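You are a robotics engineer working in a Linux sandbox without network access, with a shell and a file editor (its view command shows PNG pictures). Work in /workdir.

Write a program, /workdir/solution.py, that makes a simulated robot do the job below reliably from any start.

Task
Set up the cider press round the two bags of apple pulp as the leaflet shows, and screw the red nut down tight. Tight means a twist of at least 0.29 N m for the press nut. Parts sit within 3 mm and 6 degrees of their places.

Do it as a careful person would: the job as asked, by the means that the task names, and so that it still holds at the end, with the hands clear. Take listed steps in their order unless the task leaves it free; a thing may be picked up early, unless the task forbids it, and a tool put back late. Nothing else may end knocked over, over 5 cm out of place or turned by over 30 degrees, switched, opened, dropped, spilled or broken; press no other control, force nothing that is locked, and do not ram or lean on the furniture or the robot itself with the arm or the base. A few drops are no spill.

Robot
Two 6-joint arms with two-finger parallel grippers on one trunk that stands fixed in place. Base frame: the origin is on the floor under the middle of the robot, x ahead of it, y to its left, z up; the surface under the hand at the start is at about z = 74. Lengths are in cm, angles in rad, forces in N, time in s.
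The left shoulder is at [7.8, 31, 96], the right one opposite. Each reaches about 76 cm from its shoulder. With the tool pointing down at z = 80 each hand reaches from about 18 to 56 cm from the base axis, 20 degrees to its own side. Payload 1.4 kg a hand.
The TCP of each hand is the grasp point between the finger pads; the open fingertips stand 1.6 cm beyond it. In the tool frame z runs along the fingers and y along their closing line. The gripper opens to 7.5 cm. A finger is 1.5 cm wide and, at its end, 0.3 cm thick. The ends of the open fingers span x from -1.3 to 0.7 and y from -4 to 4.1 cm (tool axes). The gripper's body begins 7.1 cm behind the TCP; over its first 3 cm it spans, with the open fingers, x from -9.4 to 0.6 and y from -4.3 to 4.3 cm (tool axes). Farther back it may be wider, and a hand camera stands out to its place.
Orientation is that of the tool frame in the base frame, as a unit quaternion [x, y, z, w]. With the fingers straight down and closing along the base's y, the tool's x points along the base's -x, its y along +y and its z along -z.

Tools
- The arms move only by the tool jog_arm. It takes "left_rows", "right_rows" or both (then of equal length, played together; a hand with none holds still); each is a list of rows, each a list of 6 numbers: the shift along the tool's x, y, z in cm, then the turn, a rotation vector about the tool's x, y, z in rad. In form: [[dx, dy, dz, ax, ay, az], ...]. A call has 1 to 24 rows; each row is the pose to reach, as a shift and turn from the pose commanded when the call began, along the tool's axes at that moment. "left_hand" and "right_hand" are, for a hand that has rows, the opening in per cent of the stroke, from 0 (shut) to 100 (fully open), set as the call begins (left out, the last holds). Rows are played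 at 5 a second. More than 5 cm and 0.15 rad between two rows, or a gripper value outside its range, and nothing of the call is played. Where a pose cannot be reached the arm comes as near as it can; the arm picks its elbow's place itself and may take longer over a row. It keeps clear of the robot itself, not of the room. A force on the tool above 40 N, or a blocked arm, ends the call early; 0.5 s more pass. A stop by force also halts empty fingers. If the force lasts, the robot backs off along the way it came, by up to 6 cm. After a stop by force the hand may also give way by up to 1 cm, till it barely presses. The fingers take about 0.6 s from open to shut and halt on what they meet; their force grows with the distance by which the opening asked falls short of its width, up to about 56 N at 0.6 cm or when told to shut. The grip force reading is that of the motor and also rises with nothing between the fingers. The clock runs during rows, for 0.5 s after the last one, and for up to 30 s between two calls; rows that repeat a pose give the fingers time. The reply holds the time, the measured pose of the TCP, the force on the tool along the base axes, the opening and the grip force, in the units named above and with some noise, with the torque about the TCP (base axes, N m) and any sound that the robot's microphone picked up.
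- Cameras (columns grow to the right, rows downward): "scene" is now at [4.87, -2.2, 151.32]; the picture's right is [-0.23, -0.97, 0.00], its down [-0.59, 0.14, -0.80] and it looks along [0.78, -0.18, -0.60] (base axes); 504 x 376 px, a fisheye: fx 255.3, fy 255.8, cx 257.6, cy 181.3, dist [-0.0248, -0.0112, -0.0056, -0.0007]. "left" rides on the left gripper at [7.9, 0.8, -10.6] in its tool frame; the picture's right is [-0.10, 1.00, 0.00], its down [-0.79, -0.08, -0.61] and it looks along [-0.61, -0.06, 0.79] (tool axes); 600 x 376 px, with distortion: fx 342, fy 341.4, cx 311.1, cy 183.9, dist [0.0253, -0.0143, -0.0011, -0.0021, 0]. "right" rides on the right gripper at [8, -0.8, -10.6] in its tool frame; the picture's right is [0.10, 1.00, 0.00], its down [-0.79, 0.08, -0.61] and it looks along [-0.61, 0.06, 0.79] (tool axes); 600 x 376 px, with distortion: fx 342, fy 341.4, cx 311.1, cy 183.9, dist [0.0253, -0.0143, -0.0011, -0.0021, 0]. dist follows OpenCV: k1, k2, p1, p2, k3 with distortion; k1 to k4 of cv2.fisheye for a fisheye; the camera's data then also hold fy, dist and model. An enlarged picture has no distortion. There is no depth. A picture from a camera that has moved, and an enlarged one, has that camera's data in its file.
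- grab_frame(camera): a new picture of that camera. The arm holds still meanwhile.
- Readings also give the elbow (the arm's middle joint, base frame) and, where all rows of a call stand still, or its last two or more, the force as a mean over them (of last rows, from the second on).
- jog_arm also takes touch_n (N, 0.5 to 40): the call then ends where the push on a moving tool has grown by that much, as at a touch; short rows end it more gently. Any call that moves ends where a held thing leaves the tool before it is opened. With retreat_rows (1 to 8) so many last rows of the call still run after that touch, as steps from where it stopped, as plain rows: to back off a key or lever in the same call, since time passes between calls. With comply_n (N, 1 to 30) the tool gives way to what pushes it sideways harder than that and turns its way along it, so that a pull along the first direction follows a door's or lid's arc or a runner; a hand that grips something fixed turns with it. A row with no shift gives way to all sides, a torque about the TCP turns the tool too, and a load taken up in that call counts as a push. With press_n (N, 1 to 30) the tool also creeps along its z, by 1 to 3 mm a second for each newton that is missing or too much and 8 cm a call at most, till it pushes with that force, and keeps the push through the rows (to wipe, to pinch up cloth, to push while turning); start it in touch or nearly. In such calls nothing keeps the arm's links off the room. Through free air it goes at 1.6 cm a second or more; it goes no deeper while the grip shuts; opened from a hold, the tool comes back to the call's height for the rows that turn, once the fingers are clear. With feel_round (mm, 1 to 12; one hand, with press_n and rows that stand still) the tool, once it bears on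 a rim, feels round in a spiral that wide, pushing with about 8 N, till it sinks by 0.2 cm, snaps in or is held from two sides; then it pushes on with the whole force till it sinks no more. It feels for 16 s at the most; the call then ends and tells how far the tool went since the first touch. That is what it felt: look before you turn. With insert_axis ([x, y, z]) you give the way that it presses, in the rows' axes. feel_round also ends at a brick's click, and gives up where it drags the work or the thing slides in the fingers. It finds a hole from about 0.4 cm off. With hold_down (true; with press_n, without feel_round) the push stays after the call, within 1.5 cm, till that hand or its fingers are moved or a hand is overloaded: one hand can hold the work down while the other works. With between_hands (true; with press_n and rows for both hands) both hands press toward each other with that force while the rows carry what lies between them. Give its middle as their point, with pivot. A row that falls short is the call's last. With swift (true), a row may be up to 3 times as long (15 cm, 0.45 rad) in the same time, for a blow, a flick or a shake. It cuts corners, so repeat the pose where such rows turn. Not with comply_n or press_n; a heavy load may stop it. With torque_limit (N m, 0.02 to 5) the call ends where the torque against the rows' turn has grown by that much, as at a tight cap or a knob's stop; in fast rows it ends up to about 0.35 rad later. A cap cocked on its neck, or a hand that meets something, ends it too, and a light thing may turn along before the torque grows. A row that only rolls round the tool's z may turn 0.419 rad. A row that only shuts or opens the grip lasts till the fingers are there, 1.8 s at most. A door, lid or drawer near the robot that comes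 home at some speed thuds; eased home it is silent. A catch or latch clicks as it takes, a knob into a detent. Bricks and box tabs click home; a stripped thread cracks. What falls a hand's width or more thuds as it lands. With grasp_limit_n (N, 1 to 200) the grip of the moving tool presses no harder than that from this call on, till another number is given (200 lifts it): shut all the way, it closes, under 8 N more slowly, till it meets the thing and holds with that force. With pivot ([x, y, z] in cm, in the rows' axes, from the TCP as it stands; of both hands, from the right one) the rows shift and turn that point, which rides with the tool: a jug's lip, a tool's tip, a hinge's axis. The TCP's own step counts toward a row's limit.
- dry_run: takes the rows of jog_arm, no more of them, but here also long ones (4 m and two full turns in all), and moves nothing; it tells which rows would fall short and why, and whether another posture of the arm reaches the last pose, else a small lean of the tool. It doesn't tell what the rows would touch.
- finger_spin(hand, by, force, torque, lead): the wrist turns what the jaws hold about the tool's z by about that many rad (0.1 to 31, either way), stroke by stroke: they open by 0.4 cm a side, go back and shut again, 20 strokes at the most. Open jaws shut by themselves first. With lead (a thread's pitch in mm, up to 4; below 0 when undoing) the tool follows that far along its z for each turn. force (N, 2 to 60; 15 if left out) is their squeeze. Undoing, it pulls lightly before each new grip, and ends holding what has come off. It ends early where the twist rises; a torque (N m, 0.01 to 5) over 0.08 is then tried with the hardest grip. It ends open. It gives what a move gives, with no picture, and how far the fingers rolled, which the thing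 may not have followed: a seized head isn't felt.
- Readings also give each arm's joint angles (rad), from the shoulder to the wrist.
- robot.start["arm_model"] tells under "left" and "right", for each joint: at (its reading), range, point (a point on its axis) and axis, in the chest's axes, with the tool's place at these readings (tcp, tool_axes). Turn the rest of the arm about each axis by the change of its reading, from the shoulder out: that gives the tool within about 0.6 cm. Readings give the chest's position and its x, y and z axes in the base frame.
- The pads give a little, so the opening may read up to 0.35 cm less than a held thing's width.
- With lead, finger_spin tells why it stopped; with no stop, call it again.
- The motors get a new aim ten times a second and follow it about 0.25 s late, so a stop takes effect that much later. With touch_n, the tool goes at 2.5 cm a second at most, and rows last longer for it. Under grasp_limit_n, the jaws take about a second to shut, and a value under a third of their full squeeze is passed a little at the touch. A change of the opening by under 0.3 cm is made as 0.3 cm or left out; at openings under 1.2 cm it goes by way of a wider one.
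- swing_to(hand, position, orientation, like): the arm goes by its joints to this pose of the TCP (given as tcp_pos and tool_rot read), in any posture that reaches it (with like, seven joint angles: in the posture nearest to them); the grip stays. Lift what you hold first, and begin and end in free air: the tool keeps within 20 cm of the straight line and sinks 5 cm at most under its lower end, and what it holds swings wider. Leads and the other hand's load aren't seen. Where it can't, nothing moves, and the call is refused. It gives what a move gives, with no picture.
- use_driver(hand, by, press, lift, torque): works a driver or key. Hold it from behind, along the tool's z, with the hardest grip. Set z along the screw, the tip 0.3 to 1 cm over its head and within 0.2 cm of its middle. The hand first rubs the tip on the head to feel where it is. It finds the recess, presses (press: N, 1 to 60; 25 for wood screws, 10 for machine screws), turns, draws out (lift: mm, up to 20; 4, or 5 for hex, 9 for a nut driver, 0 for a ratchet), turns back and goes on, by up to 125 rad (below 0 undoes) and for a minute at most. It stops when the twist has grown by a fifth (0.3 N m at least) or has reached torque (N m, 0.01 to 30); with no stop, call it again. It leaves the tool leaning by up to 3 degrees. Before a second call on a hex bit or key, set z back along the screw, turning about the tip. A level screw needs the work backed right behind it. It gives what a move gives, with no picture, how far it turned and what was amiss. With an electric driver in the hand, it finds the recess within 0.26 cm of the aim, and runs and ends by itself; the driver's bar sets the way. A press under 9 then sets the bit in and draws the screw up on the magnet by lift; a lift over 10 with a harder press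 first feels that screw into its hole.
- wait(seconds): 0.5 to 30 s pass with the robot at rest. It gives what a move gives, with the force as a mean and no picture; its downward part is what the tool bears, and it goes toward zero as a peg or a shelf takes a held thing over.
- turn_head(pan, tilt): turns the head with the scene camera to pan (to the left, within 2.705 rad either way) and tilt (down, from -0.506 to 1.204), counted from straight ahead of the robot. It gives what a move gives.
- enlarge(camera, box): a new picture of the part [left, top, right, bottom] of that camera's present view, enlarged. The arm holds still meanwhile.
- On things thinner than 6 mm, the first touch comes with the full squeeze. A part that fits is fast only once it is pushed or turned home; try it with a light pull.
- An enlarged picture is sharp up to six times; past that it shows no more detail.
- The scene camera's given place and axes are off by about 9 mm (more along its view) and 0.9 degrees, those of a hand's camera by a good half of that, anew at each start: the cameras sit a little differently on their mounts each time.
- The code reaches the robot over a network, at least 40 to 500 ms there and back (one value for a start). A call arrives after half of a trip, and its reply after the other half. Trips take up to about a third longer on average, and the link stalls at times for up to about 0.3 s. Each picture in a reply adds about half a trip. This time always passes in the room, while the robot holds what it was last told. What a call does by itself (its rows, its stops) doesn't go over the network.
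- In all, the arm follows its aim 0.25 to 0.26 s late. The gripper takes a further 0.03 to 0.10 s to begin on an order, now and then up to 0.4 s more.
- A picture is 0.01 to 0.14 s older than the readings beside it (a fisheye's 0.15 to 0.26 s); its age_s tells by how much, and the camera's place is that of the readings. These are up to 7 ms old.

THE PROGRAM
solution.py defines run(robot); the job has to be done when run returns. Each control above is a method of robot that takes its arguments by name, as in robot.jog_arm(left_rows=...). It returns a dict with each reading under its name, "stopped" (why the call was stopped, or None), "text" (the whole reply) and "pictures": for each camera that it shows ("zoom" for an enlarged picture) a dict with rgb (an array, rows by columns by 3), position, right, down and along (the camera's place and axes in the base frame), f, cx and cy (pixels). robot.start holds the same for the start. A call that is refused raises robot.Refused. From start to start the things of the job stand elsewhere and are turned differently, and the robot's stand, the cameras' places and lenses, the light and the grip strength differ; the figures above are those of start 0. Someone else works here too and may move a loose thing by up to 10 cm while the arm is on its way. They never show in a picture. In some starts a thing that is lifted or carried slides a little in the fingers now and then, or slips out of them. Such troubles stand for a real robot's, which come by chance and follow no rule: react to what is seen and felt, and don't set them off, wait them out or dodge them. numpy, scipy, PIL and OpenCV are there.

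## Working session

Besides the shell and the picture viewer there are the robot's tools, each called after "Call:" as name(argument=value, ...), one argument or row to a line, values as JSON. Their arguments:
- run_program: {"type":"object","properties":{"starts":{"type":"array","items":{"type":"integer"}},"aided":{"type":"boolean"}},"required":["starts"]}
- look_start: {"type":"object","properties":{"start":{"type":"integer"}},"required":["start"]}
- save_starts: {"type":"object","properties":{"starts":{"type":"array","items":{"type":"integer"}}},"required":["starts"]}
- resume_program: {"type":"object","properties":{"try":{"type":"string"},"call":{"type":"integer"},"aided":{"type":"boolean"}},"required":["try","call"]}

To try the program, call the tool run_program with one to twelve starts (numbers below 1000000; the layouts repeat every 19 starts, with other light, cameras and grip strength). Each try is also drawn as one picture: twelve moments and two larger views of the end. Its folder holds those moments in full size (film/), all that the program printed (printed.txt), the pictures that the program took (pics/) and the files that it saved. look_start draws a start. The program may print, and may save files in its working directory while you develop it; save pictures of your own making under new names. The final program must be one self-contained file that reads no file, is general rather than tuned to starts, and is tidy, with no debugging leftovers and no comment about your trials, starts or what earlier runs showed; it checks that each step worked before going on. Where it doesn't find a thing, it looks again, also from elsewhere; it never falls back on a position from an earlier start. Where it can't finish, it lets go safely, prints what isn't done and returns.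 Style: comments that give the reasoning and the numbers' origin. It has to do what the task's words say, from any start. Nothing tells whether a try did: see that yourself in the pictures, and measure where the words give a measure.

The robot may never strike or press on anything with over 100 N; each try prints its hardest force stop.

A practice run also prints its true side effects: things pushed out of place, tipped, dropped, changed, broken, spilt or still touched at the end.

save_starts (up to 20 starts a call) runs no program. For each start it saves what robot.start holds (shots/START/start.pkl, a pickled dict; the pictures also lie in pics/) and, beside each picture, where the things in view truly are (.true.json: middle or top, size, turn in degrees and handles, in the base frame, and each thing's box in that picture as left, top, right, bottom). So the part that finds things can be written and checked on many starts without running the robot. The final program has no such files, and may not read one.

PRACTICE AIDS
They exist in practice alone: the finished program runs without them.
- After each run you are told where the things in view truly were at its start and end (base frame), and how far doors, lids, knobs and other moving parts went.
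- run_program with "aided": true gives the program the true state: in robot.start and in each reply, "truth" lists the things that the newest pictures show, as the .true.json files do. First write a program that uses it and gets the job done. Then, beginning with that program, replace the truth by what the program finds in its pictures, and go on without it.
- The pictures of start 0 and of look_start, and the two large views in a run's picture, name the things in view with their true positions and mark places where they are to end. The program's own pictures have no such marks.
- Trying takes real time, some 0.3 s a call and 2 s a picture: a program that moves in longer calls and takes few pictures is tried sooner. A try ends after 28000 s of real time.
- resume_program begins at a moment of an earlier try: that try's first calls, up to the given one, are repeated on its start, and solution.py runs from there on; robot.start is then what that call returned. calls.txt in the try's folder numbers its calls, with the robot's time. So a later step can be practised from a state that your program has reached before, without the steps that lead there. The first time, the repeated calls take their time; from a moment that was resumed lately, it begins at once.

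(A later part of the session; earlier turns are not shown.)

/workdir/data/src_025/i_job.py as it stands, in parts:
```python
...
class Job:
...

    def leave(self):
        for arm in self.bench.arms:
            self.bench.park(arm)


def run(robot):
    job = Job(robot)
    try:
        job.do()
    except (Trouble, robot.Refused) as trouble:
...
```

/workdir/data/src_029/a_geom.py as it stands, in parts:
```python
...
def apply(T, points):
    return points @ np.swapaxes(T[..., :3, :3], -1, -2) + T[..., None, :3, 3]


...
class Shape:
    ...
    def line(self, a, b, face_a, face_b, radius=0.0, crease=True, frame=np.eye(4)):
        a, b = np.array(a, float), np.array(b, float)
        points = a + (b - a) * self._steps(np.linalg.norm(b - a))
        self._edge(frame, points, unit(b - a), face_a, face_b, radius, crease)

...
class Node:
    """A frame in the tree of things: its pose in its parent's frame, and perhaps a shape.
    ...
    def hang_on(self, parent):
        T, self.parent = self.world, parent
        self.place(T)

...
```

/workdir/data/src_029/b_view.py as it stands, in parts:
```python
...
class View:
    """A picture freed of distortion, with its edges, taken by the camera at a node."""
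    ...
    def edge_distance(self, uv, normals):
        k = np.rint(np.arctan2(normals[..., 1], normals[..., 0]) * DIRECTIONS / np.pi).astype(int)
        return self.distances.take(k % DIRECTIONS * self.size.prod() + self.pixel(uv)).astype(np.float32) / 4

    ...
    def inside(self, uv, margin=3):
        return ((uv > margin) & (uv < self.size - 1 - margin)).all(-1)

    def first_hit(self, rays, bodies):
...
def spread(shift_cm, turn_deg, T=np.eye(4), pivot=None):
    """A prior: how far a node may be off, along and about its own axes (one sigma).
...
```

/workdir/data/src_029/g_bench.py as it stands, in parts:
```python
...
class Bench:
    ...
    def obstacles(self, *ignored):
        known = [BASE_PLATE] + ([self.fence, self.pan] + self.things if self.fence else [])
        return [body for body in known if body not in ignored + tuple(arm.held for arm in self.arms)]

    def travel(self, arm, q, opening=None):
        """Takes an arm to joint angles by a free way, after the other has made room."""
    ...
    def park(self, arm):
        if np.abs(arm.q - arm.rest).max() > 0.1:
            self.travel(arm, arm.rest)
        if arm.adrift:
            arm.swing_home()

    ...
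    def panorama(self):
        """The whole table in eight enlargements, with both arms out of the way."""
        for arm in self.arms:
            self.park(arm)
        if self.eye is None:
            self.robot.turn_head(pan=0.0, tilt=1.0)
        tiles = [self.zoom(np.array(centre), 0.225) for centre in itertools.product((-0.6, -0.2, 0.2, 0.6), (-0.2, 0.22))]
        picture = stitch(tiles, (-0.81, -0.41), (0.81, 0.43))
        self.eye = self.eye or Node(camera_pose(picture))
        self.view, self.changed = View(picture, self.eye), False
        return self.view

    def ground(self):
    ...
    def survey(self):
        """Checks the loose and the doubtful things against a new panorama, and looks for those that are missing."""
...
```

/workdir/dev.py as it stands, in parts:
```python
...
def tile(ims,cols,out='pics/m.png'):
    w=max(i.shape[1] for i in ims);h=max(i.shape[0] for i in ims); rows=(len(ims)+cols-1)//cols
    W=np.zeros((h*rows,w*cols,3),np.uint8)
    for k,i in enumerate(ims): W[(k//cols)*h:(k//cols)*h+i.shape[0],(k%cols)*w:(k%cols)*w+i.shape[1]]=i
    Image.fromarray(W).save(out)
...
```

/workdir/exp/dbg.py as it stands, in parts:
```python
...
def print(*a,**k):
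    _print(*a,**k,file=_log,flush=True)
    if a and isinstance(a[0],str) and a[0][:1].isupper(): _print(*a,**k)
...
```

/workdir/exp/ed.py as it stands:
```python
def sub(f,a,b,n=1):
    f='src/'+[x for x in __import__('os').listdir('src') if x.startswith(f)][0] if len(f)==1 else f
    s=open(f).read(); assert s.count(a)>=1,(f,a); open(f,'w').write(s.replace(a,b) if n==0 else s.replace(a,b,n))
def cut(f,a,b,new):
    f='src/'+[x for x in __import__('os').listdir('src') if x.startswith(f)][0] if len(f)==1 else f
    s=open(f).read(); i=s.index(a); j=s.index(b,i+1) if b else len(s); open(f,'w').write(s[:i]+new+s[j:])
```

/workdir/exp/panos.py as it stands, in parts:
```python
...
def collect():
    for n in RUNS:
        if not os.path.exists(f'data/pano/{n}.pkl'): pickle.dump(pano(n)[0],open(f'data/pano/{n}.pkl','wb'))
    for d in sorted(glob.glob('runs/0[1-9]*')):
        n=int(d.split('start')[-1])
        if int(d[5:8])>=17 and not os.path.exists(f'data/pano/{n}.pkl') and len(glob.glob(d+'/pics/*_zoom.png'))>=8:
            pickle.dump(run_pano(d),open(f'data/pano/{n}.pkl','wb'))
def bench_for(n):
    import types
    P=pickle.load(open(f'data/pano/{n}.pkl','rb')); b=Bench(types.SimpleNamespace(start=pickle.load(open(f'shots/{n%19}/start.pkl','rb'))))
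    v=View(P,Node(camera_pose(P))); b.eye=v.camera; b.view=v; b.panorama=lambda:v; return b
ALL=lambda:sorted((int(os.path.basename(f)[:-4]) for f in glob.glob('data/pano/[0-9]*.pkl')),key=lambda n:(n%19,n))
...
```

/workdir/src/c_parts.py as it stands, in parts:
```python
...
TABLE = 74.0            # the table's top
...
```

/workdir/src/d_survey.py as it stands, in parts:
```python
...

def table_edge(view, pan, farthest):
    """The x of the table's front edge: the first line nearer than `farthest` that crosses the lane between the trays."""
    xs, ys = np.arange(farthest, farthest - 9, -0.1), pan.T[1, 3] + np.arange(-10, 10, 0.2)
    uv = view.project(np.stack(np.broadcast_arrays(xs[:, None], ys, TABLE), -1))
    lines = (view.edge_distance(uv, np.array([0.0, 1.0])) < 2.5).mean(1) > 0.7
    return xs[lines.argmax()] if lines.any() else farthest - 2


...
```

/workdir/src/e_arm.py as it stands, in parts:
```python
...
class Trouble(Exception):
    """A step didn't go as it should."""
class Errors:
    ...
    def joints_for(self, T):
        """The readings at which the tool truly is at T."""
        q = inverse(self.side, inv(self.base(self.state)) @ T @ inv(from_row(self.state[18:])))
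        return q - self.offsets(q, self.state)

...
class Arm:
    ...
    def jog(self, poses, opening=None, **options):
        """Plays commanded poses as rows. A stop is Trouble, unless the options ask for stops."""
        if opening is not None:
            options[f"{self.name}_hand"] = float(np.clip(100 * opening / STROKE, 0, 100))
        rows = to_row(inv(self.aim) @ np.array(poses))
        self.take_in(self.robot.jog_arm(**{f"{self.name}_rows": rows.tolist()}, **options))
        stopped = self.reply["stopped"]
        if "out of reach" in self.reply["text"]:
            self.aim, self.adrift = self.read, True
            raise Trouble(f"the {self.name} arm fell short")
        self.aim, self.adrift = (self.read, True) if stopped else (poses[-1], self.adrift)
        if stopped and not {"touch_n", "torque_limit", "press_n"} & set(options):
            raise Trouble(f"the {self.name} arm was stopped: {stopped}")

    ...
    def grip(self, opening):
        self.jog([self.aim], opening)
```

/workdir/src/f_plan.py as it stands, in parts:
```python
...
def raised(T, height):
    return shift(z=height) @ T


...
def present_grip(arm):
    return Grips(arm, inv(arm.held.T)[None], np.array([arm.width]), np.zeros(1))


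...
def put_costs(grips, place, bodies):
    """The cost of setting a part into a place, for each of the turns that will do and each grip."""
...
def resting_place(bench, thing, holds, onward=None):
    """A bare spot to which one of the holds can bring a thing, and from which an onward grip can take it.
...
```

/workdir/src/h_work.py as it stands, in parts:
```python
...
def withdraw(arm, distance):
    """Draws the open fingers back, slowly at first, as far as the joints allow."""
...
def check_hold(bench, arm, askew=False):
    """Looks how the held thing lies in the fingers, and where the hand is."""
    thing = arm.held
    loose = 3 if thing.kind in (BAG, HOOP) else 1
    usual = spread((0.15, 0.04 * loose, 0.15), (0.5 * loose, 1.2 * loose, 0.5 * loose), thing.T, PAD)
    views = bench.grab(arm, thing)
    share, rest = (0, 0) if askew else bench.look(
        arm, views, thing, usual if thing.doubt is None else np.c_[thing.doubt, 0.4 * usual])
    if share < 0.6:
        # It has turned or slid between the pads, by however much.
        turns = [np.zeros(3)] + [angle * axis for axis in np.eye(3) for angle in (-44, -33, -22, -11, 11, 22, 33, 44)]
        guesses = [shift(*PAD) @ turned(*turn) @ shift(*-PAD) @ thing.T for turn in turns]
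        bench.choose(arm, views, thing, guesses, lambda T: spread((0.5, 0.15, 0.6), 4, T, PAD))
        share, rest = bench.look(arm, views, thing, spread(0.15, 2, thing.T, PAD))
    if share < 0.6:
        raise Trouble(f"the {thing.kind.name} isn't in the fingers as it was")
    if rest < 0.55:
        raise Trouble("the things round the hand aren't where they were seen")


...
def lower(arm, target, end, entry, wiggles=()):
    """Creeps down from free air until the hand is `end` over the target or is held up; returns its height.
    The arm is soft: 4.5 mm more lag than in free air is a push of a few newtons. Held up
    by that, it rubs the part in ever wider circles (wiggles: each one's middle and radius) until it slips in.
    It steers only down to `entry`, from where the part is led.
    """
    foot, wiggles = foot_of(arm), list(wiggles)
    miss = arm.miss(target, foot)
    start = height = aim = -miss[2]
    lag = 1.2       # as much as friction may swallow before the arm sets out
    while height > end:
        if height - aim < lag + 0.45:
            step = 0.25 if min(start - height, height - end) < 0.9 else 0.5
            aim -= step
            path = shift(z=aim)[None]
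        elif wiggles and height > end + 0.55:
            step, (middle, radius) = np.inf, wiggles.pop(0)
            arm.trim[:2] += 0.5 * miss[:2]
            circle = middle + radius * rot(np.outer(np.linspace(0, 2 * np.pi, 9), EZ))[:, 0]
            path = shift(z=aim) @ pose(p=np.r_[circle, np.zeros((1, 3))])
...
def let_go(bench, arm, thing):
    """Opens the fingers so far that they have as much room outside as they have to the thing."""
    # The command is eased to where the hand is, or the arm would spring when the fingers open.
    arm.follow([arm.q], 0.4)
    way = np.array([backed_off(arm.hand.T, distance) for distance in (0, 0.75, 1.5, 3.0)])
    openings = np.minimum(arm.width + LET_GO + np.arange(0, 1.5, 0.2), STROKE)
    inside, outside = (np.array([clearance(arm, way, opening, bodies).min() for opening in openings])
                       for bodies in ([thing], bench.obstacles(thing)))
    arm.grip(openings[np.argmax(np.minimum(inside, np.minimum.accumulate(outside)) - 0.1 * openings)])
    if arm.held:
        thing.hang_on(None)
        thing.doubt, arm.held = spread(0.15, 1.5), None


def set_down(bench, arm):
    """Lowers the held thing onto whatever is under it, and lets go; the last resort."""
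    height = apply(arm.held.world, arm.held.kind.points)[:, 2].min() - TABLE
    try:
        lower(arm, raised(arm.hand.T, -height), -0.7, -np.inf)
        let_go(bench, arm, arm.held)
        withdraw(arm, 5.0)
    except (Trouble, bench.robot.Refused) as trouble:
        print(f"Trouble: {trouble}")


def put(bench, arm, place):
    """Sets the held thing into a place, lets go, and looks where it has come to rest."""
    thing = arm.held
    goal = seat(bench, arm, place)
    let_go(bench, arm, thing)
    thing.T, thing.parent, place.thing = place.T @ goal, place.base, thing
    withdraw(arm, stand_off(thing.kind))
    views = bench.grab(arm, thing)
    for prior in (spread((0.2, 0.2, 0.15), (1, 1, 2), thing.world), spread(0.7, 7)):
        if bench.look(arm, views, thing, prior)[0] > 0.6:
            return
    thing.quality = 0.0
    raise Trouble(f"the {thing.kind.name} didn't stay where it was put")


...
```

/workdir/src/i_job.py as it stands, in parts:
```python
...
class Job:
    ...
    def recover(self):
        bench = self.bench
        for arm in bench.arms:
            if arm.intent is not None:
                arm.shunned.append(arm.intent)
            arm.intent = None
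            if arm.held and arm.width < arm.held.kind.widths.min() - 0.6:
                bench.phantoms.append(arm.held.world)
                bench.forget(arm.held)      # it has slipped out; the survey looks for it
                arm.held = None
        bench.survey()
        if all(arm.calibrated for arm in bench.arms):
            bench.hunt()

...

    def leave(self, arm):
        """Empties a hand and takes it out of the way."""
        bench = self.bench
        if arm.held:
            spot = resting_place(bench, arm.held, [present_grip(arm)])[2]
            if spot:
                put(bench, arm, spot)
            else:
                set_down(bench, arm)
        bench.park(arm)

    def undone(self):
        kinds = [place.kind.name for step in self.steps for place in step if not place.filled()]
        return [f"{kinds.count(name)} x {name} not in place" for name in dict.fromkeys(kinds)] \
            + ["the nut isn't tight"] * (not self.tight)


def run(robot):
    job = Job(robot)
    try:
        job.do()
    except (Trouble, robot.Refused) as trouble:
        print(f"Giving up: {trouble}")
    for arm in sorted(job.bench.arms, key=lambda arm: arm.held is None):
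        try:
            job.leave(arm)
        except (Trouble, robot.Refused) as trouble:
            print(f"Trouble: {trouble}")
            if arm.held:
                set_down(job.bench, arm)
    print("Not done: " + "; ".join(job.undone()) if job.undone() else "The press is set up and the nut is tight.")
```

View /workdir/runs/029_start94/L116.jpg

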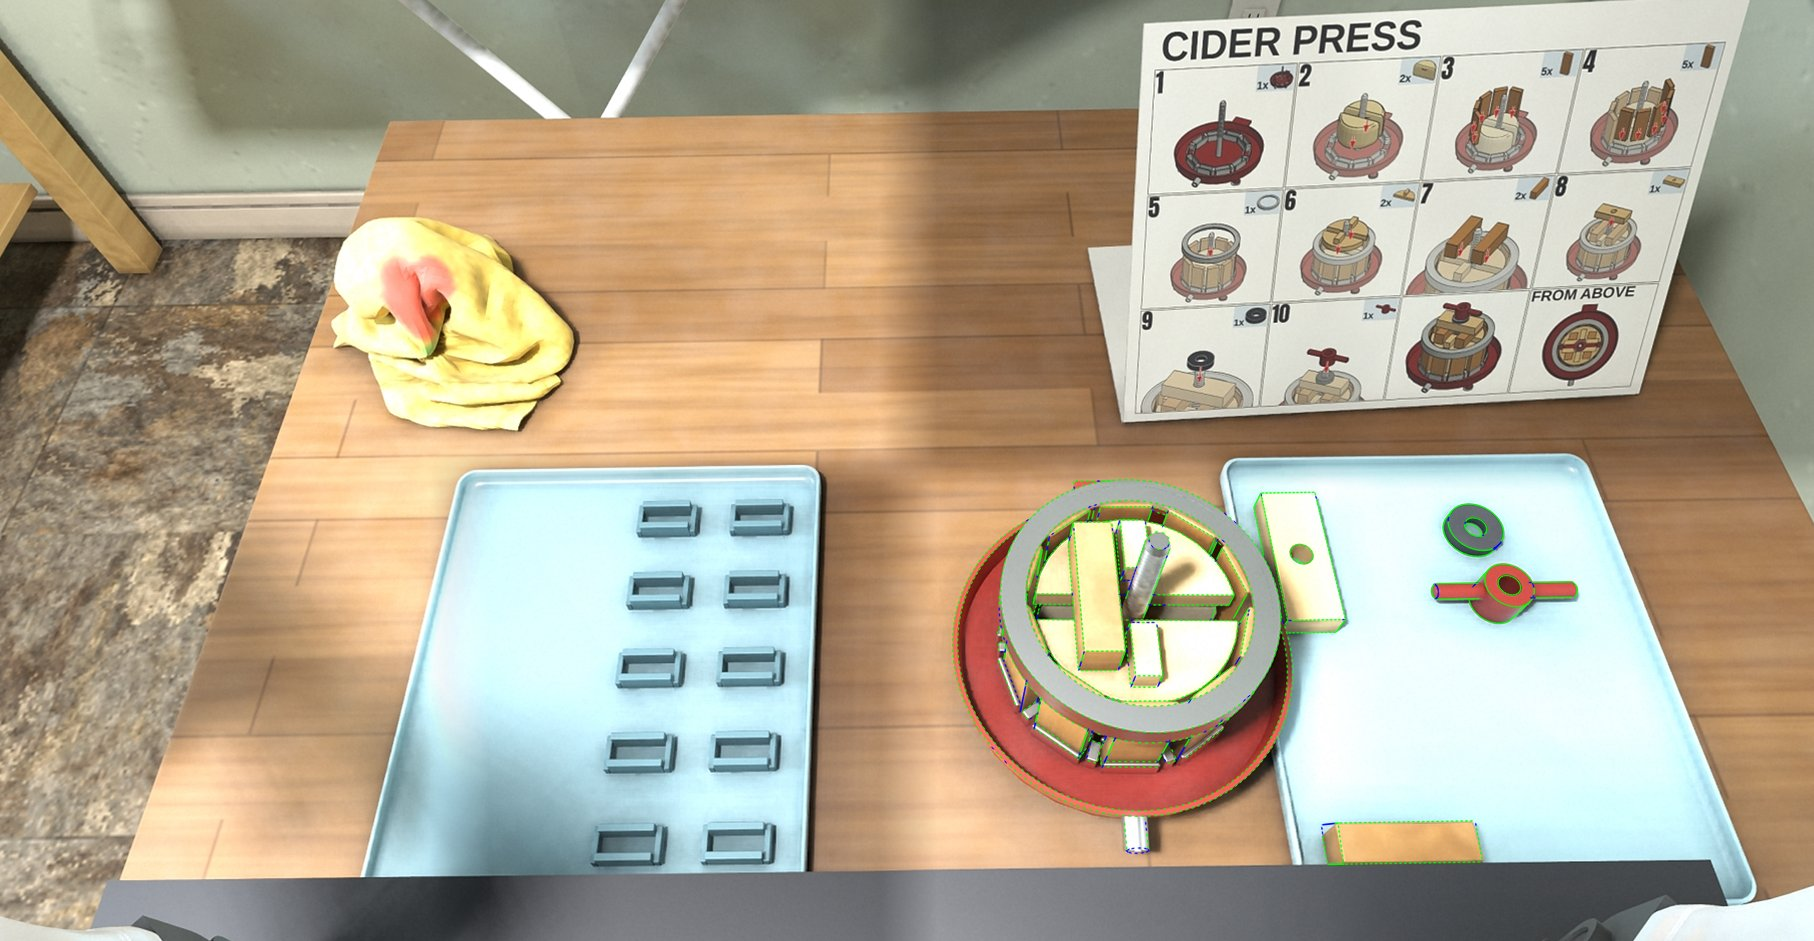

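```bash
cd /workdir; sed -n 1,255p src/d_survey.py
```

```text
# --------------------------------------------------------------------------
# Finding the things on the table
# --------------------------------------------------------------------------

def fisheye_box(picture, low, high):
    """The box in a fisheye picture whose enlargement shows these tangents of the viewing angles."""
    ab = np.dstack(np.meshgrid(*np.linspace(low, high, 5).T))
    r = np.maximum(np.linalg.norm(ab, axis=-1, keepdims=True), 1e-9)
    bent = np.arctan(r) * np.polyval(np.r_[picture["dist"][::-1], 1], np.arctan(r) ** 2)
    uv = ab * bent / r * [picture["f"], picture["fy"]] + [picture["cx"], picture["cy"]]
    box = [uv[:, 0, 0].max(), uv[0, :, 1].max(), uv[:, -1, 0].min(), uv[-1, :, 1].min()]
    return np.clip(np.rint(box), 0, picture["rgb"].shape[1::-1] * 2).astype(int).tolist()


def stitch(tiles, low, high, f=1120.0):
    """One picture from several enlargements; they share their axes, so each is only scaled and shifted."""
    size = tuple(np.rint(f * np.subtract(high, low)).astype(int))
    centre = -f * np.array(low)
    total = np.zeros(size[::-1] + (4,), np.float32)
    for tile in tiles:
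        scale = f / tile["f"]
        M = np.c_[scale * np.eye(2), centre - scale * np.array([tile["cx"], tile["cy"]])]
        # Weights that fade towards each tile's border leave no seams.
        fade = np.outer(*(np.minimum(np.arange(n) + 1, n - np.arange(n)) for n in tile["rgb"].shape[:2]))
        weight = cv2.warpAffine(fade.astype(np.float32), M, size)[..., None] + 1e-6
        rgb = cv2.warpAffine(tile["rgb"], M, size, flags=cv2.INTER_CUBIC, borderMode=cv2.BORDER_REPLICATE)
        total += weight * np.dstack([rgb, np.ones_like(weight)])
    rgb = np.rint(total[..., :3] / total[..., 3:]).astype(np.uint8)
    return dict(tiles[0], rgb=rgb, f=f, fy=f, cx=centre[0], cy=centre[1])


SURE = 0.6      # a quality that chance fits to clutter or to the leaflet's drawings don't reach
LIKELY = 0.44   # and one that they seldom do
WORK_AREA = np.array([[16.0, -62.0], [86.0, 62.0]])     # as much of the table as the arms can reach


def scan(view, kind, attitudes, area, level, most, play=0.22):
    """Slides a part's outline over a level in each attitude; returns the poses that fit best, to within `play` cm."""
    step, cells = 1.45 * play, 44               # in patches, over each of which the same edges of the part show
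    patches = np.ceil((area[1] - area[0]) / (step * cells)).astype(int)
    offsets = (np.indices((cells, cells)).reshape(2, -1).T - (cells - 1) / 2) * step
    camera, colour = view.camera.world, view.colours[kind.colour]
    moved = (offsets @ camera[:2, :3]).astype(np.float32)
    node, peaks = Node(np.eye(4), kind=kind), []
    for i, j in np.ndindex(*patches):
        middle = area[0] + (np.array([i, j]) * cells + (cells - 1) / 2) * step
        within = (middle + offsets < area[1]).all(1)
        best, best_attitude = np.zeros(cells * cells), np.zeros(cells * cells, int)
        for k, attitude in enumerate(attitudes):
            node.T = shift(*middle, level) @ attitude
            centres = view.in_picture(apply(inv(camera), node.T[None, :3, 3]).astype(np.float32) + moved)
            alive = np.flatnonzero(within & view.inside(centres) & (colour[view.pixel(centres)] | kind.hollow))
            if not len(alive):
                continue
            outline = Outline(view, node, [node], clip=False)
            order = np.random.default_rng(0).permutation(len(outline.index))[:80]
            points = apply(inv(camera), outline.points[order]).astype(np.float32)
            slack = np.float32(play * view.f[0] / max(points[:, 2].mean(), 5))
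            score, excused = np.zeros(cells * cells), crowded(outline, slack)[order]
            for first, last in ((0, 7), (7, 20), (20, 80)):     # most places are given up early
                normals = outline.normals[order[first:last]].astype(np.float32)
                uv = view.in_picture(points[first:last] + moved[alive, None])
                near = 1 / (1 + (view.edge_distance(uv, normals) / slack) ** 2)
                if first:
                    near *= plain(view, uv, normals, slack, colour, excused[first:last])
                score[alive] += near.sum(1) / len(order)
                alive = alive[score[alive] * len(order) > 0.27 * last]
            best_attitude[score > best] = k
            best = np.maximum(best, score)
        highest = cv2.dilate(best.reshape(cells, cells), np.ones((5, 5))).ravel()
        peaks += [(best[cell], shift(*middle + offsets[cell], level) @ attitudes[best_attitude[cell]])
                  for cell in np.flatnonzero((best == highest) & (best > 0.25))]
    return [T for _, T in sorted(peaks, key=lambda peak: -peak[0])[:most]]


def crowded(outline, slack):
    """Which samples have another edge of their own part close inside them."""
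    inner = outline.uv - 2.2 * slack * outline.normals
    offsets = outline.uv[None] - inner[:, None]
    beside = np.abs(dot(offsets, outline.normals[:, None])) < 1.5 * slack
    alike = np.abs(outline.normals @ outline.normals.T) > 0.9
    return (beside & alike & (np.linalg.norm(offsets, axis=-1) < 3 * slack)).any(1)


def plain(view, uv, normals, slack, colour, excused):
    """Just inside a true outline lies the part's colour, and no second edge; in clutter, edges are everywhere."""
    inner = uv - 2.2 * slack * normals
    clear = np.clip(view.edge_distance(inner, normals) / (1.5 * slack), 0.85 * excused, 1)
    return (0.3 + 0.7 * colour[view.pixel(inner)]) * (0.2 + 0.8 * clear)


def quality(outline, claimed=None):
    """How well a part explains the picture, from 0 to 1; edges claimed by other parts don't count."""
    view, normals = outline.view, outline.normals
    colour = view.colours[outline.body.kind.colour]
    weights = outline.found() * plain(view, outline.uv, normals, 2.2, colour, crowded(outline, 2.2))
    if claimed is not None:
        weights *= claimed.ravel()[view.pixel(outline.uv)] == 0
    # Shares are taken in the best and the worst direction, so that long parallel edges alone don't pass.
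    # The few extra samples in the divisor count against a part of which little shows.
    worst, best = np.sort(np.linalg.eigvals(np.linalg.solve(
        normals.T @ normals + 3 * np.eye(2), normals.T @ (normals * weights[:, None]))).real)
    fit = 0.7 * worst + 0.3 * best
    return fit * distinctness(outline) if fit > 0.3 else 0.7 * fit


def distinctness(outline):
    """A part differs from what is behind it, unlike a plank; and its faces are blank, unlike the leaflet."""
    view, uv, normals = outline.view, outline.uv, outline.normals
    step = np.linalg.norm(sample(view.channels, uv + 3.5 * normals) - sample(view.channels, uv - 3.5 * normals), axis=1)
    contrast = np.minimum(step, 1)[outline.silhouette].sum() / max(outline.silhouette.sum(), 1)
    inner = uv[::2, None] + np.linspace(0.2, 0.8, 4)[:, None] * (np.roll(uv, len(uv) // 3, 0) - uv)[::2, None]
    inner = inner.reshape(-1, 2)
    inner = inner[np.linalg.norm(inner[:, None] - uv, axis=-1).min(1) > 4]
    inner = inner[view.first_hit(view.rays(inner), outline.blockers)[1] == outline.blockers.index(outline.body)]
    marked = view.ridge.ravel()[view.pixel(inner[:, None] + np.indices((3, 3)).reshape(2, -1).T - 1)].any(1)
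    return contrast * (1 - 2 * np.clip(marked.sum() / (len(marked) + 5) - 0.1, 0, 0.4))


def claim(outline, claimed):
    for uv, normal in zip(*(a[outline.found()] for a in (outline.uv, outline.normals))):
        ends = np.rint(uv + np.outer([-2.5, 2.5], normal[::-1] * [1, -1])).astype(int)
        cv2.line(claimed, ends[0], ends[1], 1, 3)


def overlap(a, b):
    """How deep two parts reach into each other."""
    T = inv(a.world) @ b.world
    if np.linalg.norm(T[:3, 3]) > a.shape.reach + b.shape.reach:
        return 0.0
    # Points drawn in by a fifth also tell when two outlines coincide.
    return -min(one.shape.distance(apply(X, other.kind.points * scale)).min()
                for one, other, X in ((a, b, T), (b, a, inv(T)))
                for scale in ((1,) if other.kind.hollow else (1, 0.8, 0.3)))


def settle(view, node, others, prior):
    """Fits a part to a view, with the others in the way; returns its outline."""
    mean = node.T
    search([Outline(view, node, others + [node])], node, prior, tries=300)
    outline = Outline(view, node, others + [node])
    refine([outline], {node: prior}, {node: mean}, (2.0, 1.5, 1.0))
    return outline


def best_turn(view, node, others, prior, turns):
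    """A narrow part looks much alike over a range of turns: tries these (degrees), and keeps the closest fit."""
    fits, start = [], node.T
    for turn in rad(turns):
        node.T = pose(rot(turn) @ start[:3, :3], start[:3, 3])
        outline = settle(view, node, others, prior)
        if len(outline.index):
            offset, weight = outline.match(1.0)
            fits.append((((weight > 0) / (1 + (offset / 0.7) ** 2) - 0.45).sum(), node.T))
    node.T = max(fits, key=lambda fit: fit[0])[1] if fits else start
    return Outline(view, node, others + [node])


def level_under(view, node, others):
    """The level of a tray or of the table, by the colour of the ground round a part's foot; in doubt, between them."""
    points, eye = apply(node.T, node.kind.points), view.camera.world[:3, 3]
    foot = points[points[:, 2] < points[:, 2].min() + 0.4]
    ground = foot + 0.7 * unit((foot - node.T[:3, 3]) * [1, 1, 0])
    ground = ground[view.first_hit(ground - eye, others + [node])[0] > 0.995]
    wood = view.colours["wood"][view.pixel(view.project(ground))]
    return np.interp(wood.sum() / (len(wood) + 1), (0.15, 0.6), (TRAY, TABLE))


def land(view, node, level, supports=()):
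    """Slides a part along its line of sight, to the nearest pose in which the level or one of the supports bears it."""
    sight = unit(node.T[:3, 3] - view.camera.world[:3, 3])
    points = apply(node.T, node.kind.points)
    slides = (points[:, 2].min() - level) / max(-sight[2], 0.2) - np.arange(0, 22 if supports else 0.1, 0.2)
    points = (points + slides[:, None, None] * sight).reshape(-1, 3)
    free = np.ones(len(slides), bool)
    for body in supports:
        if np.linalg.norm(np.cross(body.world[:3, 3] - node.T[:3, 3], sight)) < body.shape.reach + node.shape.reach:
            free &= body.shape.distance(apply(inv(body.world), points), 0.1).reshape(len(slides), -1).min(1) > -0.2
    slide = min(slides[free & ~np.r_[False, free[:-1]]], key=abs, default=0.0)
    node.T = shift(*slide * sight) @ node.T


class Finder:
    """Looks in a view for the parts that aren't among the known bodies, of which the pan is the first.

    phantoms: poses at which a hand has looked for a part in vain.
    fallen: whether lying and leaning parts count too, and those that have come to lie on the press.
    """

    def __init__(self, view, known, phantoms, area, fallen=False):
        self.view, self.known, self.phantoms, self.fallen = view, list(known), phantoms, fallen
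        self.claimed = np.zeros(view.size[::-1], np.uint8)
        for body in known:
            claim(Outline(view, body, known), self.claimed)
        self.turns = 13 * (np.indices((3, 3, 3)).reshape(3, -1).T - 1) if fallen \
            else np.outer([0, -12, 12, -25, 25, -40, 40], EZ)
        self.trials, unclaimed = [], view.without(self.claimed)
        for kind in filter(self.missing, KINDS):
            groups = [(kind.all_round([rest]), 24 + 3 * self.missing(kind), 0.22)
                      for rest in kind.rests[:None if fallen else 1]]
            if fallen:      # the leanings are tried coarsely, so the right one may be far down the list
                groups.append((kind.all_round(kind.leanings, 12), 250, 0.3))
            for attitudes, most, play in groups:
                guesses = scan(unclaimed, kind, attitudes, area, TRAY, most, play)
                if fallen:
                    guesses += scan(unclaimed, kind, attitudes, known[0].T[:2, 3] + [[-9.5], [9.5]], TABLE + 9, 12, play)
                for T in guesses:
                    self.try_out(Node(T, kind=kind))

    def try_out(self, node):
        view, known = self.view, self.known
        if self.fallen:
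            land(view, node, level_under(view, node, known), known)
        self.judge(settle(view, node, known, self.prior(node)))
        if (self.fallen or node.kind is STAVE) and 0.25 < node.quality < 0.7:
            self.judge(best_turn(view, node, known, self.prior(node), self.turns))
        if self.fallen:
            land(view, node, level_under(view, node, known), known)
        if node.quality > 0.2 and all(overlap(node, body) < 0.3 for body in known):
            self.trials.append(node)

    def missing(self, kind):
        return kind.count - sum(body.kind is kind for body in self.known)

    def judge(self, outline):
        node = outline.body
        node.quality = quality(outline, self.claimed)
        for T in self.phantoms:
            distance, angle = gap(node.T @ node.kind.alike, T)
            node.quality *= 0.8 if distance[0] < 1.5 and angle.min() < rad(10) else 1

    def prior(self, node):
        lean = 7 if self.fallen else 0
        return spread((0.3, 0.3, 0), (lean, lean, 6), node.T)

    def accept(self, least, plausible=lambda node: True):
        """Takes the trials that are good enough, the best first."""
        view, found = self.view, []
        trials = list(filter(plausible, self.trials))
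        while trials and max(node.quality for node in trials) > least:
            best = max(trials, key=lambda node: node.quality)
            found.append(best)
            self.known.append(best)
            claim(Outline(view, best, self.known), self.claimed)
            trials = [node for node in trials if self.missing(node.kind) and overlap(node, best) < 0.3]
            for node in trials:     # those near it are judged anew, as it may hide some of them
                if gap(node.T, best.T)[0] < 12:
                    outline = Outline(view, node, self.known + [node])
                    refine([outline], {node: self.prior(node)}, windows=(1.5, 1.0))
                    self.judge(outline)
        self.trials = trials
        for node in found:
            others = [body for body in self.known if body is not node]
```

```bash
cd /workdir; cat exp/panos2.py; cat dev.py | head -60; grep -n "class Node" -A32 src/a_geom.py; ls data data/* | head -60
```

```text
import sys; _a=sys.argv; __name__='x'
exec(open('exp/panos.py').read())
import resource
k,m=int(_a[1]),int(_a[2])
for n in ([int(a) for a in _a[3:]] or ALL())[k::m]:
    b=bench_for(n); t=time.process_time(); b.find=lambda *a:None; b.survey()
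    T=truth(n); pan=[x for x in T if x['name']=='press pan'][0]; off=b.pan.T[:2,3]-pan['centre'][:2]
    bad=[]; tab=0
    for x in b.things:
        y=min(T,key=lambda y:np.linalg.norm(np.array(y['centre'][:2])+off-x.T[:2,3])); d=np.linalg.norm(np.array(y['centre'][:2])+off-x.T[:2,3])
        low=apply(x.T,x.kind.points)[:,2].min(); tab+=low<74.2
        if d<1.5 and abs(low-y['foot_top_z'][0])>0.25: bad.append((x.kind.name,x.T[:2,3].round().tolist(),round(float(low),1),y['foot_top_z'][0]))
    print(n%19,n,len(b.things),'%.0fs'%(time.process_time()-t),'%dMB'%(resource.getrusage(0).ru_maxrss/1024),'minq %.2f'%min(x.quality for x in b.things),'table',tab,bad,flush=True)
import pickle, time, glob, sys, json
from PIL import Image
PIXEL_MIDDLE=0.0
def load(f):
    L=pickle.load(open(f,'rb'))
    for e in L:
        if 'pic' in e and e['pic']['rgb'].ndim<3: e['pic']['rgb']=cv2.imdecode(e['pic']['rgb'],1)
    return L
def draw(view,outlines,s=2,crop=None):
    im=cv2.resize(view.rgb,None,fx=s,fy=s,interpolation=cv2.INTER_CUBIC)
    for o in outlines:
        if o.view is not view or not len(o.index): continue
        for uv,n,f in zip(o.uv,o.normals,o.found()):
            p=(uv+0.5)*s-0.5; t=np.array([n[1],-n[0]])*1.2
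            cv2.line(im,tuple(np.int32((p-t)*16)),tuple(np.int32((p+t)*16)),(0,255,0) if f else (0,0,255),1,cv2.LINE_AA,4)
    return im
def tile(ims,cols,out='pics/m.png'):
    w=max(i.shape[1] for i in ims);h=max(i.shape[0] for i in ims); rows=(len(ims)+cols-1)//cols
    W=np.zeros((h*rows,w*cols,3),np.uint8)
    for k,i in enumerate(ims): W[(k//cols)*h:(k//cols)*h+i.shape[0],(k%cols)*w:(k%cols)*w+i.shape[1]]=i
    Image.fromarray(W).save(out)
def truth(n):
    seen={}
    for c in ('scene','left','right'):
        for t in json.load(open(f'shots/{n%19}/pics/000_{c}.true.json'))['things']: seen[(t['name'],tuple(t['centre']))]=t
    return list(seen.values())
np.set_printoptions(precision=3,suppress=True,linewidth=170)
RUNS={n:f'runs/009_start{n}/log.pkl' for n in (19,22,23,26,27,28,29,31,33,34,36)}; RUNS.update({n:f'runs/014_start{n}/log.pkl' for n in (32,35,37)})
def pano(n):
    L=load(RUNS[n]); return stitch([e['pic'] for e in L[1:9]],(-0.81,-0.41),(0.81,0.43)),L
def true_nodes(n):
    K={'press pan':(PAN,shift(0,-0.2,-9.8)),'oak stave':(STAVE,shift()),'pulp bag':(BAG,shift()),'half board':(BOARD,shift(z=-0.95)),'press block':(BLOCK,shift()),'basket hoop':(HOOP,shift())}
    return [Node(flat(*t['centre'],rad(t['yaw']))@K[t['name']][1],None,K[t['name']][0].shape,K[t['name']][0]) for t in truth(n) if t['tilt']<1]
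def meas(r,h): return pose(Rotation.from_quat(r[h+'_tool_rot']).as_matrix(),r[h+'_tcp_pos'])
def pic(path):
    p=json.load(open(path[:-4]+'.json')); p['rgb']=np.array(Image.open(path).convert('RGB')); return p
def run_pano(folder,k=0):
    fs=sorted(glob.glob(folder+'/pics/*_zoom.png'),key=lambda f:int(f.split('/')[-1].split('_')[0]))[8*k:8*k+8]
    return stitch([pic(f) for f in fs],(-0.81,-0.41),(0.81,0.43))
280:class Node:
281-    """A frame in the tree of things: its pose in its parent's frame, and perhaps a shape.
282-
283-    doubt: for a part, the spread within which its pose is known.
284-    quality: how well it explained the picture in which it was found, from 0 to 1.
285-    """
286-
287-    def __init__(self, T, parent=None, shape=None, kind=None):
288-        self.T, self.parent, self.kind = T, parent, kind
289-        self.doubt, self.quality = None, 1.0
290-        self.shape = shape or (kind and kind.shape)
291-
292-    @property
293-    def world(self):
294-        return self.T if self.parent is None else self.parent.world @ self.T
295-
296-    def place(self, T):
297-        self.T = T if self.parent is None else inv(self.parent.world) @ T
298-
299-    def hang_on(self, parent):
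300-        T, self.parent = self.world, parent
301-        self.place(T)
302-
303-    def rides_on(self, other):
304-        return self is other or (self.parent is not None and self.parent.rides_on(other))
data/all.pkl
data/colours.pkl
data/dry2.pkl
data/dry_023_start3.pkl
data/dry_023_start5.pkl
data/dry_027_start18.pkl
data/feats.pkl
data/finger.pkl
data/rel.pkl
data/solution_025.py
data/v1.pkl
data/v19.pkl
data/v22.pkl
data/v23.pkl
data/v26.pkl
data/v27.pkl
data/v29.pkl
data/v31.pkl
data/v32.pkl
data/v33.pkl
data/v34.pkl
data/v35.pkl
data/v36.pkl
data/v37.pkl
data/v49.pkl
data/v6.pkl
data/w19.pkl
data/w22.pkl
data/w23.pkl
data/w26.pkl
data/w27.pkl
data/w28.pkl
data/w29.pkl
data/w31.pkl
data/w32.pkl
data/w33.pkl
data/w34.pkl
data/w35.pkl
data/w36.pkl
data/w37.pkl

data:
all.pkl
colours.pkl
dry2.pkl
dry_023_start3.pkl
dry_023_start5.pkl
dry_027_start18.pkl
feats.pkl
finger.pkl
pano
rel.pkl
solution_025.py
src_025
src_028
src_029
v1.pkl
v19.pkl
v22.pkl
v23.pkl
```

```bash
cd /workdir; export OMP_NUM_THREADS=1 OPENBLAS_NUM_THREADS=1; cat > /tmp/e1.py <<'EOF'
exec(open('exp/ed.py').read())
sub('a','''    quality: how well it explained the picture in which it was found, from 0 to 1.
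    """
''','''    quality: how well it explained the picture in which it was found, from 0 to 1.
    sill: for a camera, the line below which it sees nothing; its height and slope, in tangents of the viewing angles.
    """

    sill = (np.inf, 0.0)
''')
sub('b','''        return ((uv > margin) & (uv < self.size - 1 - margin)).all(-1)
''','''        x, y = np.moveaxis((uv + [0, margin] - self.centre) / self.f, -1, 0)
        return ((uv > margin) & (uv < self.size - 1 - margin)).all(-1) & (y < np.polyval(self.camera.sill[::-1], x))
''')
sub('d','''def table_edge(view''','''def find_sill(view):
    """The edge of the robot's own plate, which hides the nearest strip: the lowest line right across the panorama."""
    x = np.linspace(-0.6, 0.6, 120)
    lines = np.array(list(itertools.product(np.arange(0.42, 0.28, -0.001), np.arange(-0.05, 0.05, 0.002))))
    uv = np.stack(np.broadcast_arrays(x, lines[:, :1] + lines[:, 1:] * x), -1) * view.f + view.centre
    across = (view.edge_distance(uv, np.array([0.0, 1.0])) < 1.6).mean(1) > 0.7
    return lines[across.argmax()] - [0.002, 0] if across.any() else Node.sill


def table_edge(view''')
sub('g','''        self.view, self.changed = View(picture, self.eye), False
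''','''        self.view, self.changed = View(picture, self.eye), False
        self.eye.sill = find_sill(self.view)
''')
# grip that falls short
sub('e','''        if "out of reach" in self.reply["text"]:
            self.aim, self.adrift = self.read, True
            raise Trouble(f"the {self.name} arm fell short")
        self.aim, self.adrift = (self.read, True) if stopped else (poses[-1], self.adrift)
''','''        short = "out of reach" in self.reply["text"]
        self.aim, self.adrift = (self.read, True) if stopped or short else (poses[-1], self.adrift)
        if short and len(poses) > 1:    # a single row only works the fingers
            raise Trouble(f"the {self.name} arm fell short")
''')
sub('h','''    arm.grip(openings[np.argmax(np.minimum(inside, np.minimum.accumulate(outside)) - 0.1 * openings)])
    if arm.held:
        thing.hang_on(None)
        thing.doubt, arm.held = spread(0.15, 1.5), None
''','''    if arm.held:
        thing.hang_on(None)
        thing.doubt, arm.held = spread(0.15, 1.5), None
    arm.grip(openings[np.argmax(np.minimum(inside, np.minimum.accumulate(outside)) - 0.1 * openings)])
''')
EOF
python3 /tmp/e1.py; cat exp/panos.py | head -30; grep -h "lag" runs/029_start{76,86,79,6,87,89,94}/log.txt | sed 's/.*\] \[//; s/\].*//' | awk '{print int($3/3)*3}' | sort -n | uniq -c
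```

```text
import glob,os,sys
for f in sorted(glob.glob('src/*.py'))+['dev.py']: exec(open(f).read())
def collect():
    for n in RUNS:
        if not os.path.exists(f'data/pano/{n}.pkl'): pickle.dump(pano(n)[0],open(f'data/pano/{n}.pkl','wb'))
    for d in sorted(glob.glob('runs/0[1-9]*')):
        n=int(d.split('start')[-1])
        if int(d[5:8])>=17 and not os.path.exists(f'data/pano/{n}.pkl') and len(glob.glob(d+'/pics/*_zoom.png'))>=8:
            pickle.dump(run_pano(d),open(f'data/pano/{n}.pkl','wb'))
def bench_for(n):
    import types
    P=pickle.load(open(f'data/pano/{n}.pkl','rb')); b=Bench(types.SimpleNamespace(start=pickle.load(open(f'shots/{n%19}/start.pkl','rb'))))
    v=View(P,Node(camera_pose(P))); b.eye=v.camera; b.view=v; b.panorama=lambda:v; return b
ALL=lambda:sorted((int(os.path.basename(f)[:-4]) for f in glob.glob('data/pano/[0-9]*.pkl')),key=lambda n:(n%19,n))
if __name__=='__main__':
    k,m=int(sys.argv[1]),int(sys.argv[2])
    if m==0: collect(); print(ALL()); sys.exit()
    for n in ([int(a) for a in sys.argv[3:]] or ALL())[k::m]:
        b=bench_for(n); t=time.process_time(); b.survey(); B=[b.pan]+b.things
        pickle.dump((b.eye.T,b.pan.T,[(KINDS.index(x.kind),x.T,x.quality) for x in b.things]),open(f'data/pano/r{n}.pkl','wb'))
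        cv2.imwrite(f'data/pano/o{n}.jpg',draw(b.view,[Outline(b.view,x,B) for x in B],1)[...,::-1])
        for kd in KINDS: kd.count+=1
        G=[]
        for fallen in (False,True):
            F=Finder(b.view,B,[],fallen); pickle.dump([(KINDS.index(x.kind),x.T,x.quality) for x in F.trials],open(f'data/pano/g{n}_{fallen:d}.pkl','wb')); G+=[(round(float(x.quality),2),x.kind.name[:3],*x.T[:2,3].round().astype(int).tolist(),'L'*fallen+'F'*int(b.fence.shape.distance(x.T[None,:3,3])[0]<=0)) for x in sorted(F.trials,key=lambda x:-x.quality)[:3] if x.quality>.42]
        for kd in KINDS: kd.count-=1
        print(n%19,n,len(b.things),'GHOSTS',G,'%.0fs'%(time.process_time()-t),'minq %.2f'%min(x.quality for x in b.things),[(x.kind.name,*x.T[:2,3].round().astype(int).tolist(),round(float(x.quality),2),'LYING'*int(x.T[2,2]<.9)) for x in b.things if x.quality<SURE or x.T[2,2]<.9],flush=True)
     25 -3
   1455 0
    160 3
     19 6
      1 9
```

```bash
cd /workdir; export OMP_NUM_THREADS=1 OPENBLAS_NUM_THREADS=1; cat > /tmp/e2.py <<'EOF'
exec(open('exp/ed.py').read())
sub('h','''    while height > end:
        if height - aim''','''    while height > end and arm.force[2] < 20:
        if height - aim''')
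sub('h','''    thing = arm.held
    loose = 3 if''','''    thing, before = arm.held, arm.held.T
    loose = 3 if''')
sub('h','''    if share < 0.6:
        raise Trouble(f"the {thing.kind.name} isn't in the fingers as it was")
''','''    if share < 0.6:
        thing.T, thing.quality = before, thing.quality - 0.5    # unseen twice, it is set down and sought anew
        raise Trouble(f"the {thing.kind.name} isn't in the fingers as it was")
    thing.quality = 1.0
''')
cut('h','def set_down(','def put(','''def set_down(bench, arm):
    """Rids a hand of its load by feel alone: on a bare spot, or as the last resort on whatever is under it."""
    thing, grip = arm.held, present_grip(arm)
    try:
        spot = resting_place(bench, thing, [grip])[2]
        if spot:
            turn = spot.turns[put_costs(grip, spot, bench.obstacles())[:, 0].argmin()]
            bench.travel(arm, arm.errors.joints_for(raised(spot.world @ turn @ grip.T[0], 3.5)))
    except (Trouble, bench.robot.Refused) as trouble:
        print(f"Trouble: {trouble}")
    bench.changed, thing.quality = True, 0.0
    lower(arm, raised(arm.hand.T, TABLE - apply(thing.world, thing.kind.points)[:, 2].min()), -2.0, -np.inf)
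    let_go(bench, arm, thing)
    withdraw(arm, 5.0)


''')
sub('i','''                arm.held = None
        bench.survey()''','''                arm.held = None
            elif arm.held and arm.held.quality <= 0:
                set_down(bench, arm)
        bench.survey()''')
cut('i','    def leave(self, arm):','    def undone','''    def leave(self):
        """Empties the hands and takes them out of the way."""
        for arm in self.bench.arms:
            if arm.held:
                set_down(self.bench, arm)
        for arm in self.bench.arms:
            self.bench.park(arm)

''')
cut('i','''    for arm in sorted(job.bench.arms, key=lambda arm: arm.held is None):''','''    print("Not done''','''    for _ in range(3):
        try:
            job.leave()
            break
        except (Trouble, robot.Refused) as trouble:
            print(f"Trouble: {trouble}")
''')
EOF
python3 /tmp/e2.py
cat > exp/sill.py <<'EOF'
import sys; __name__='x'
exec(open('exp/panos.py').read())
collect(); strips=[]
for n in ALL():
    b=bench_for(n); v=b.view; s=find_sill(v); print(n,np.round(s,3).tolist(),end='; ')
    im=v.rgb.copy()
    if np.isfinite(s[0]):
        p=(np.c_[[-.8,.8],s[0]+s[1]*np.array([-.8,.8])]*v.f+v.centre).round().astype(int); cv2.line(im,p[0],p[1],(255,0,0),2)
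    strips.append(cv2.resize(im[-130:],None,fx=.33,fy=.33,interpolation=cv2.INTER_AREA))
tile(strips,3,'/tmp/sill.png')
EOF
python3 exp/sill.py
```

```text
19 [0.387, 0.008]; 57 [0.345, -0.014]; 76 [0.342, 0.012]; 1 [0.365, -0.004]; 58 [0.367, 0.002]; 40 [0.366, -0.004]; 22 [0.389, 0.006]; 60 [0.401, -0.024]; 79 [0.384, 0.008]; 23 [0.394, -0.01]; 42 [0.383, 0.008]; 62 [0.357, 0.008]; 6 [0.381, 0.006]; 44 [0.369, -0.012]; 26 [0.379, -0.01]; 64 [0.367, -0.016]; 27 [0.39, -0.004]; 46 [0.36, 0.002]; 28 [0.393, 0.006]; 47 [0.361, 0.014]; 29 [0.402, 0.014]; 67 [0.41, 0.012]; 86 [0.357, 0.0]; 49 [0.382, -0.002]; 68 [0.386, -0.018]; 87 [0.387, -0.02]; 12 [0.374, -0.016]; 31 [0.351, 0.022]; 32 [0.376, -0.002]; 70 [0.368, -0.004]; 89 [0.387, 0.0]; 33 [0.373, -0.004]; 71 [0.359, 0.0]; 34 [0.355, 0.008]; 72 [0.36, -0.002]; 91 [0.408, -0.01]; 35 [0.348, -0.006]; 54 [0.393, 0.022]; 17 [0.392, -0.02]; 36 [0.365, 0.0]; 55 [0.385, 0.002]; 37 [0.358, -0.004]; 75 [0.367, 0.006]; 94 [0.365, -0.016]; 
```

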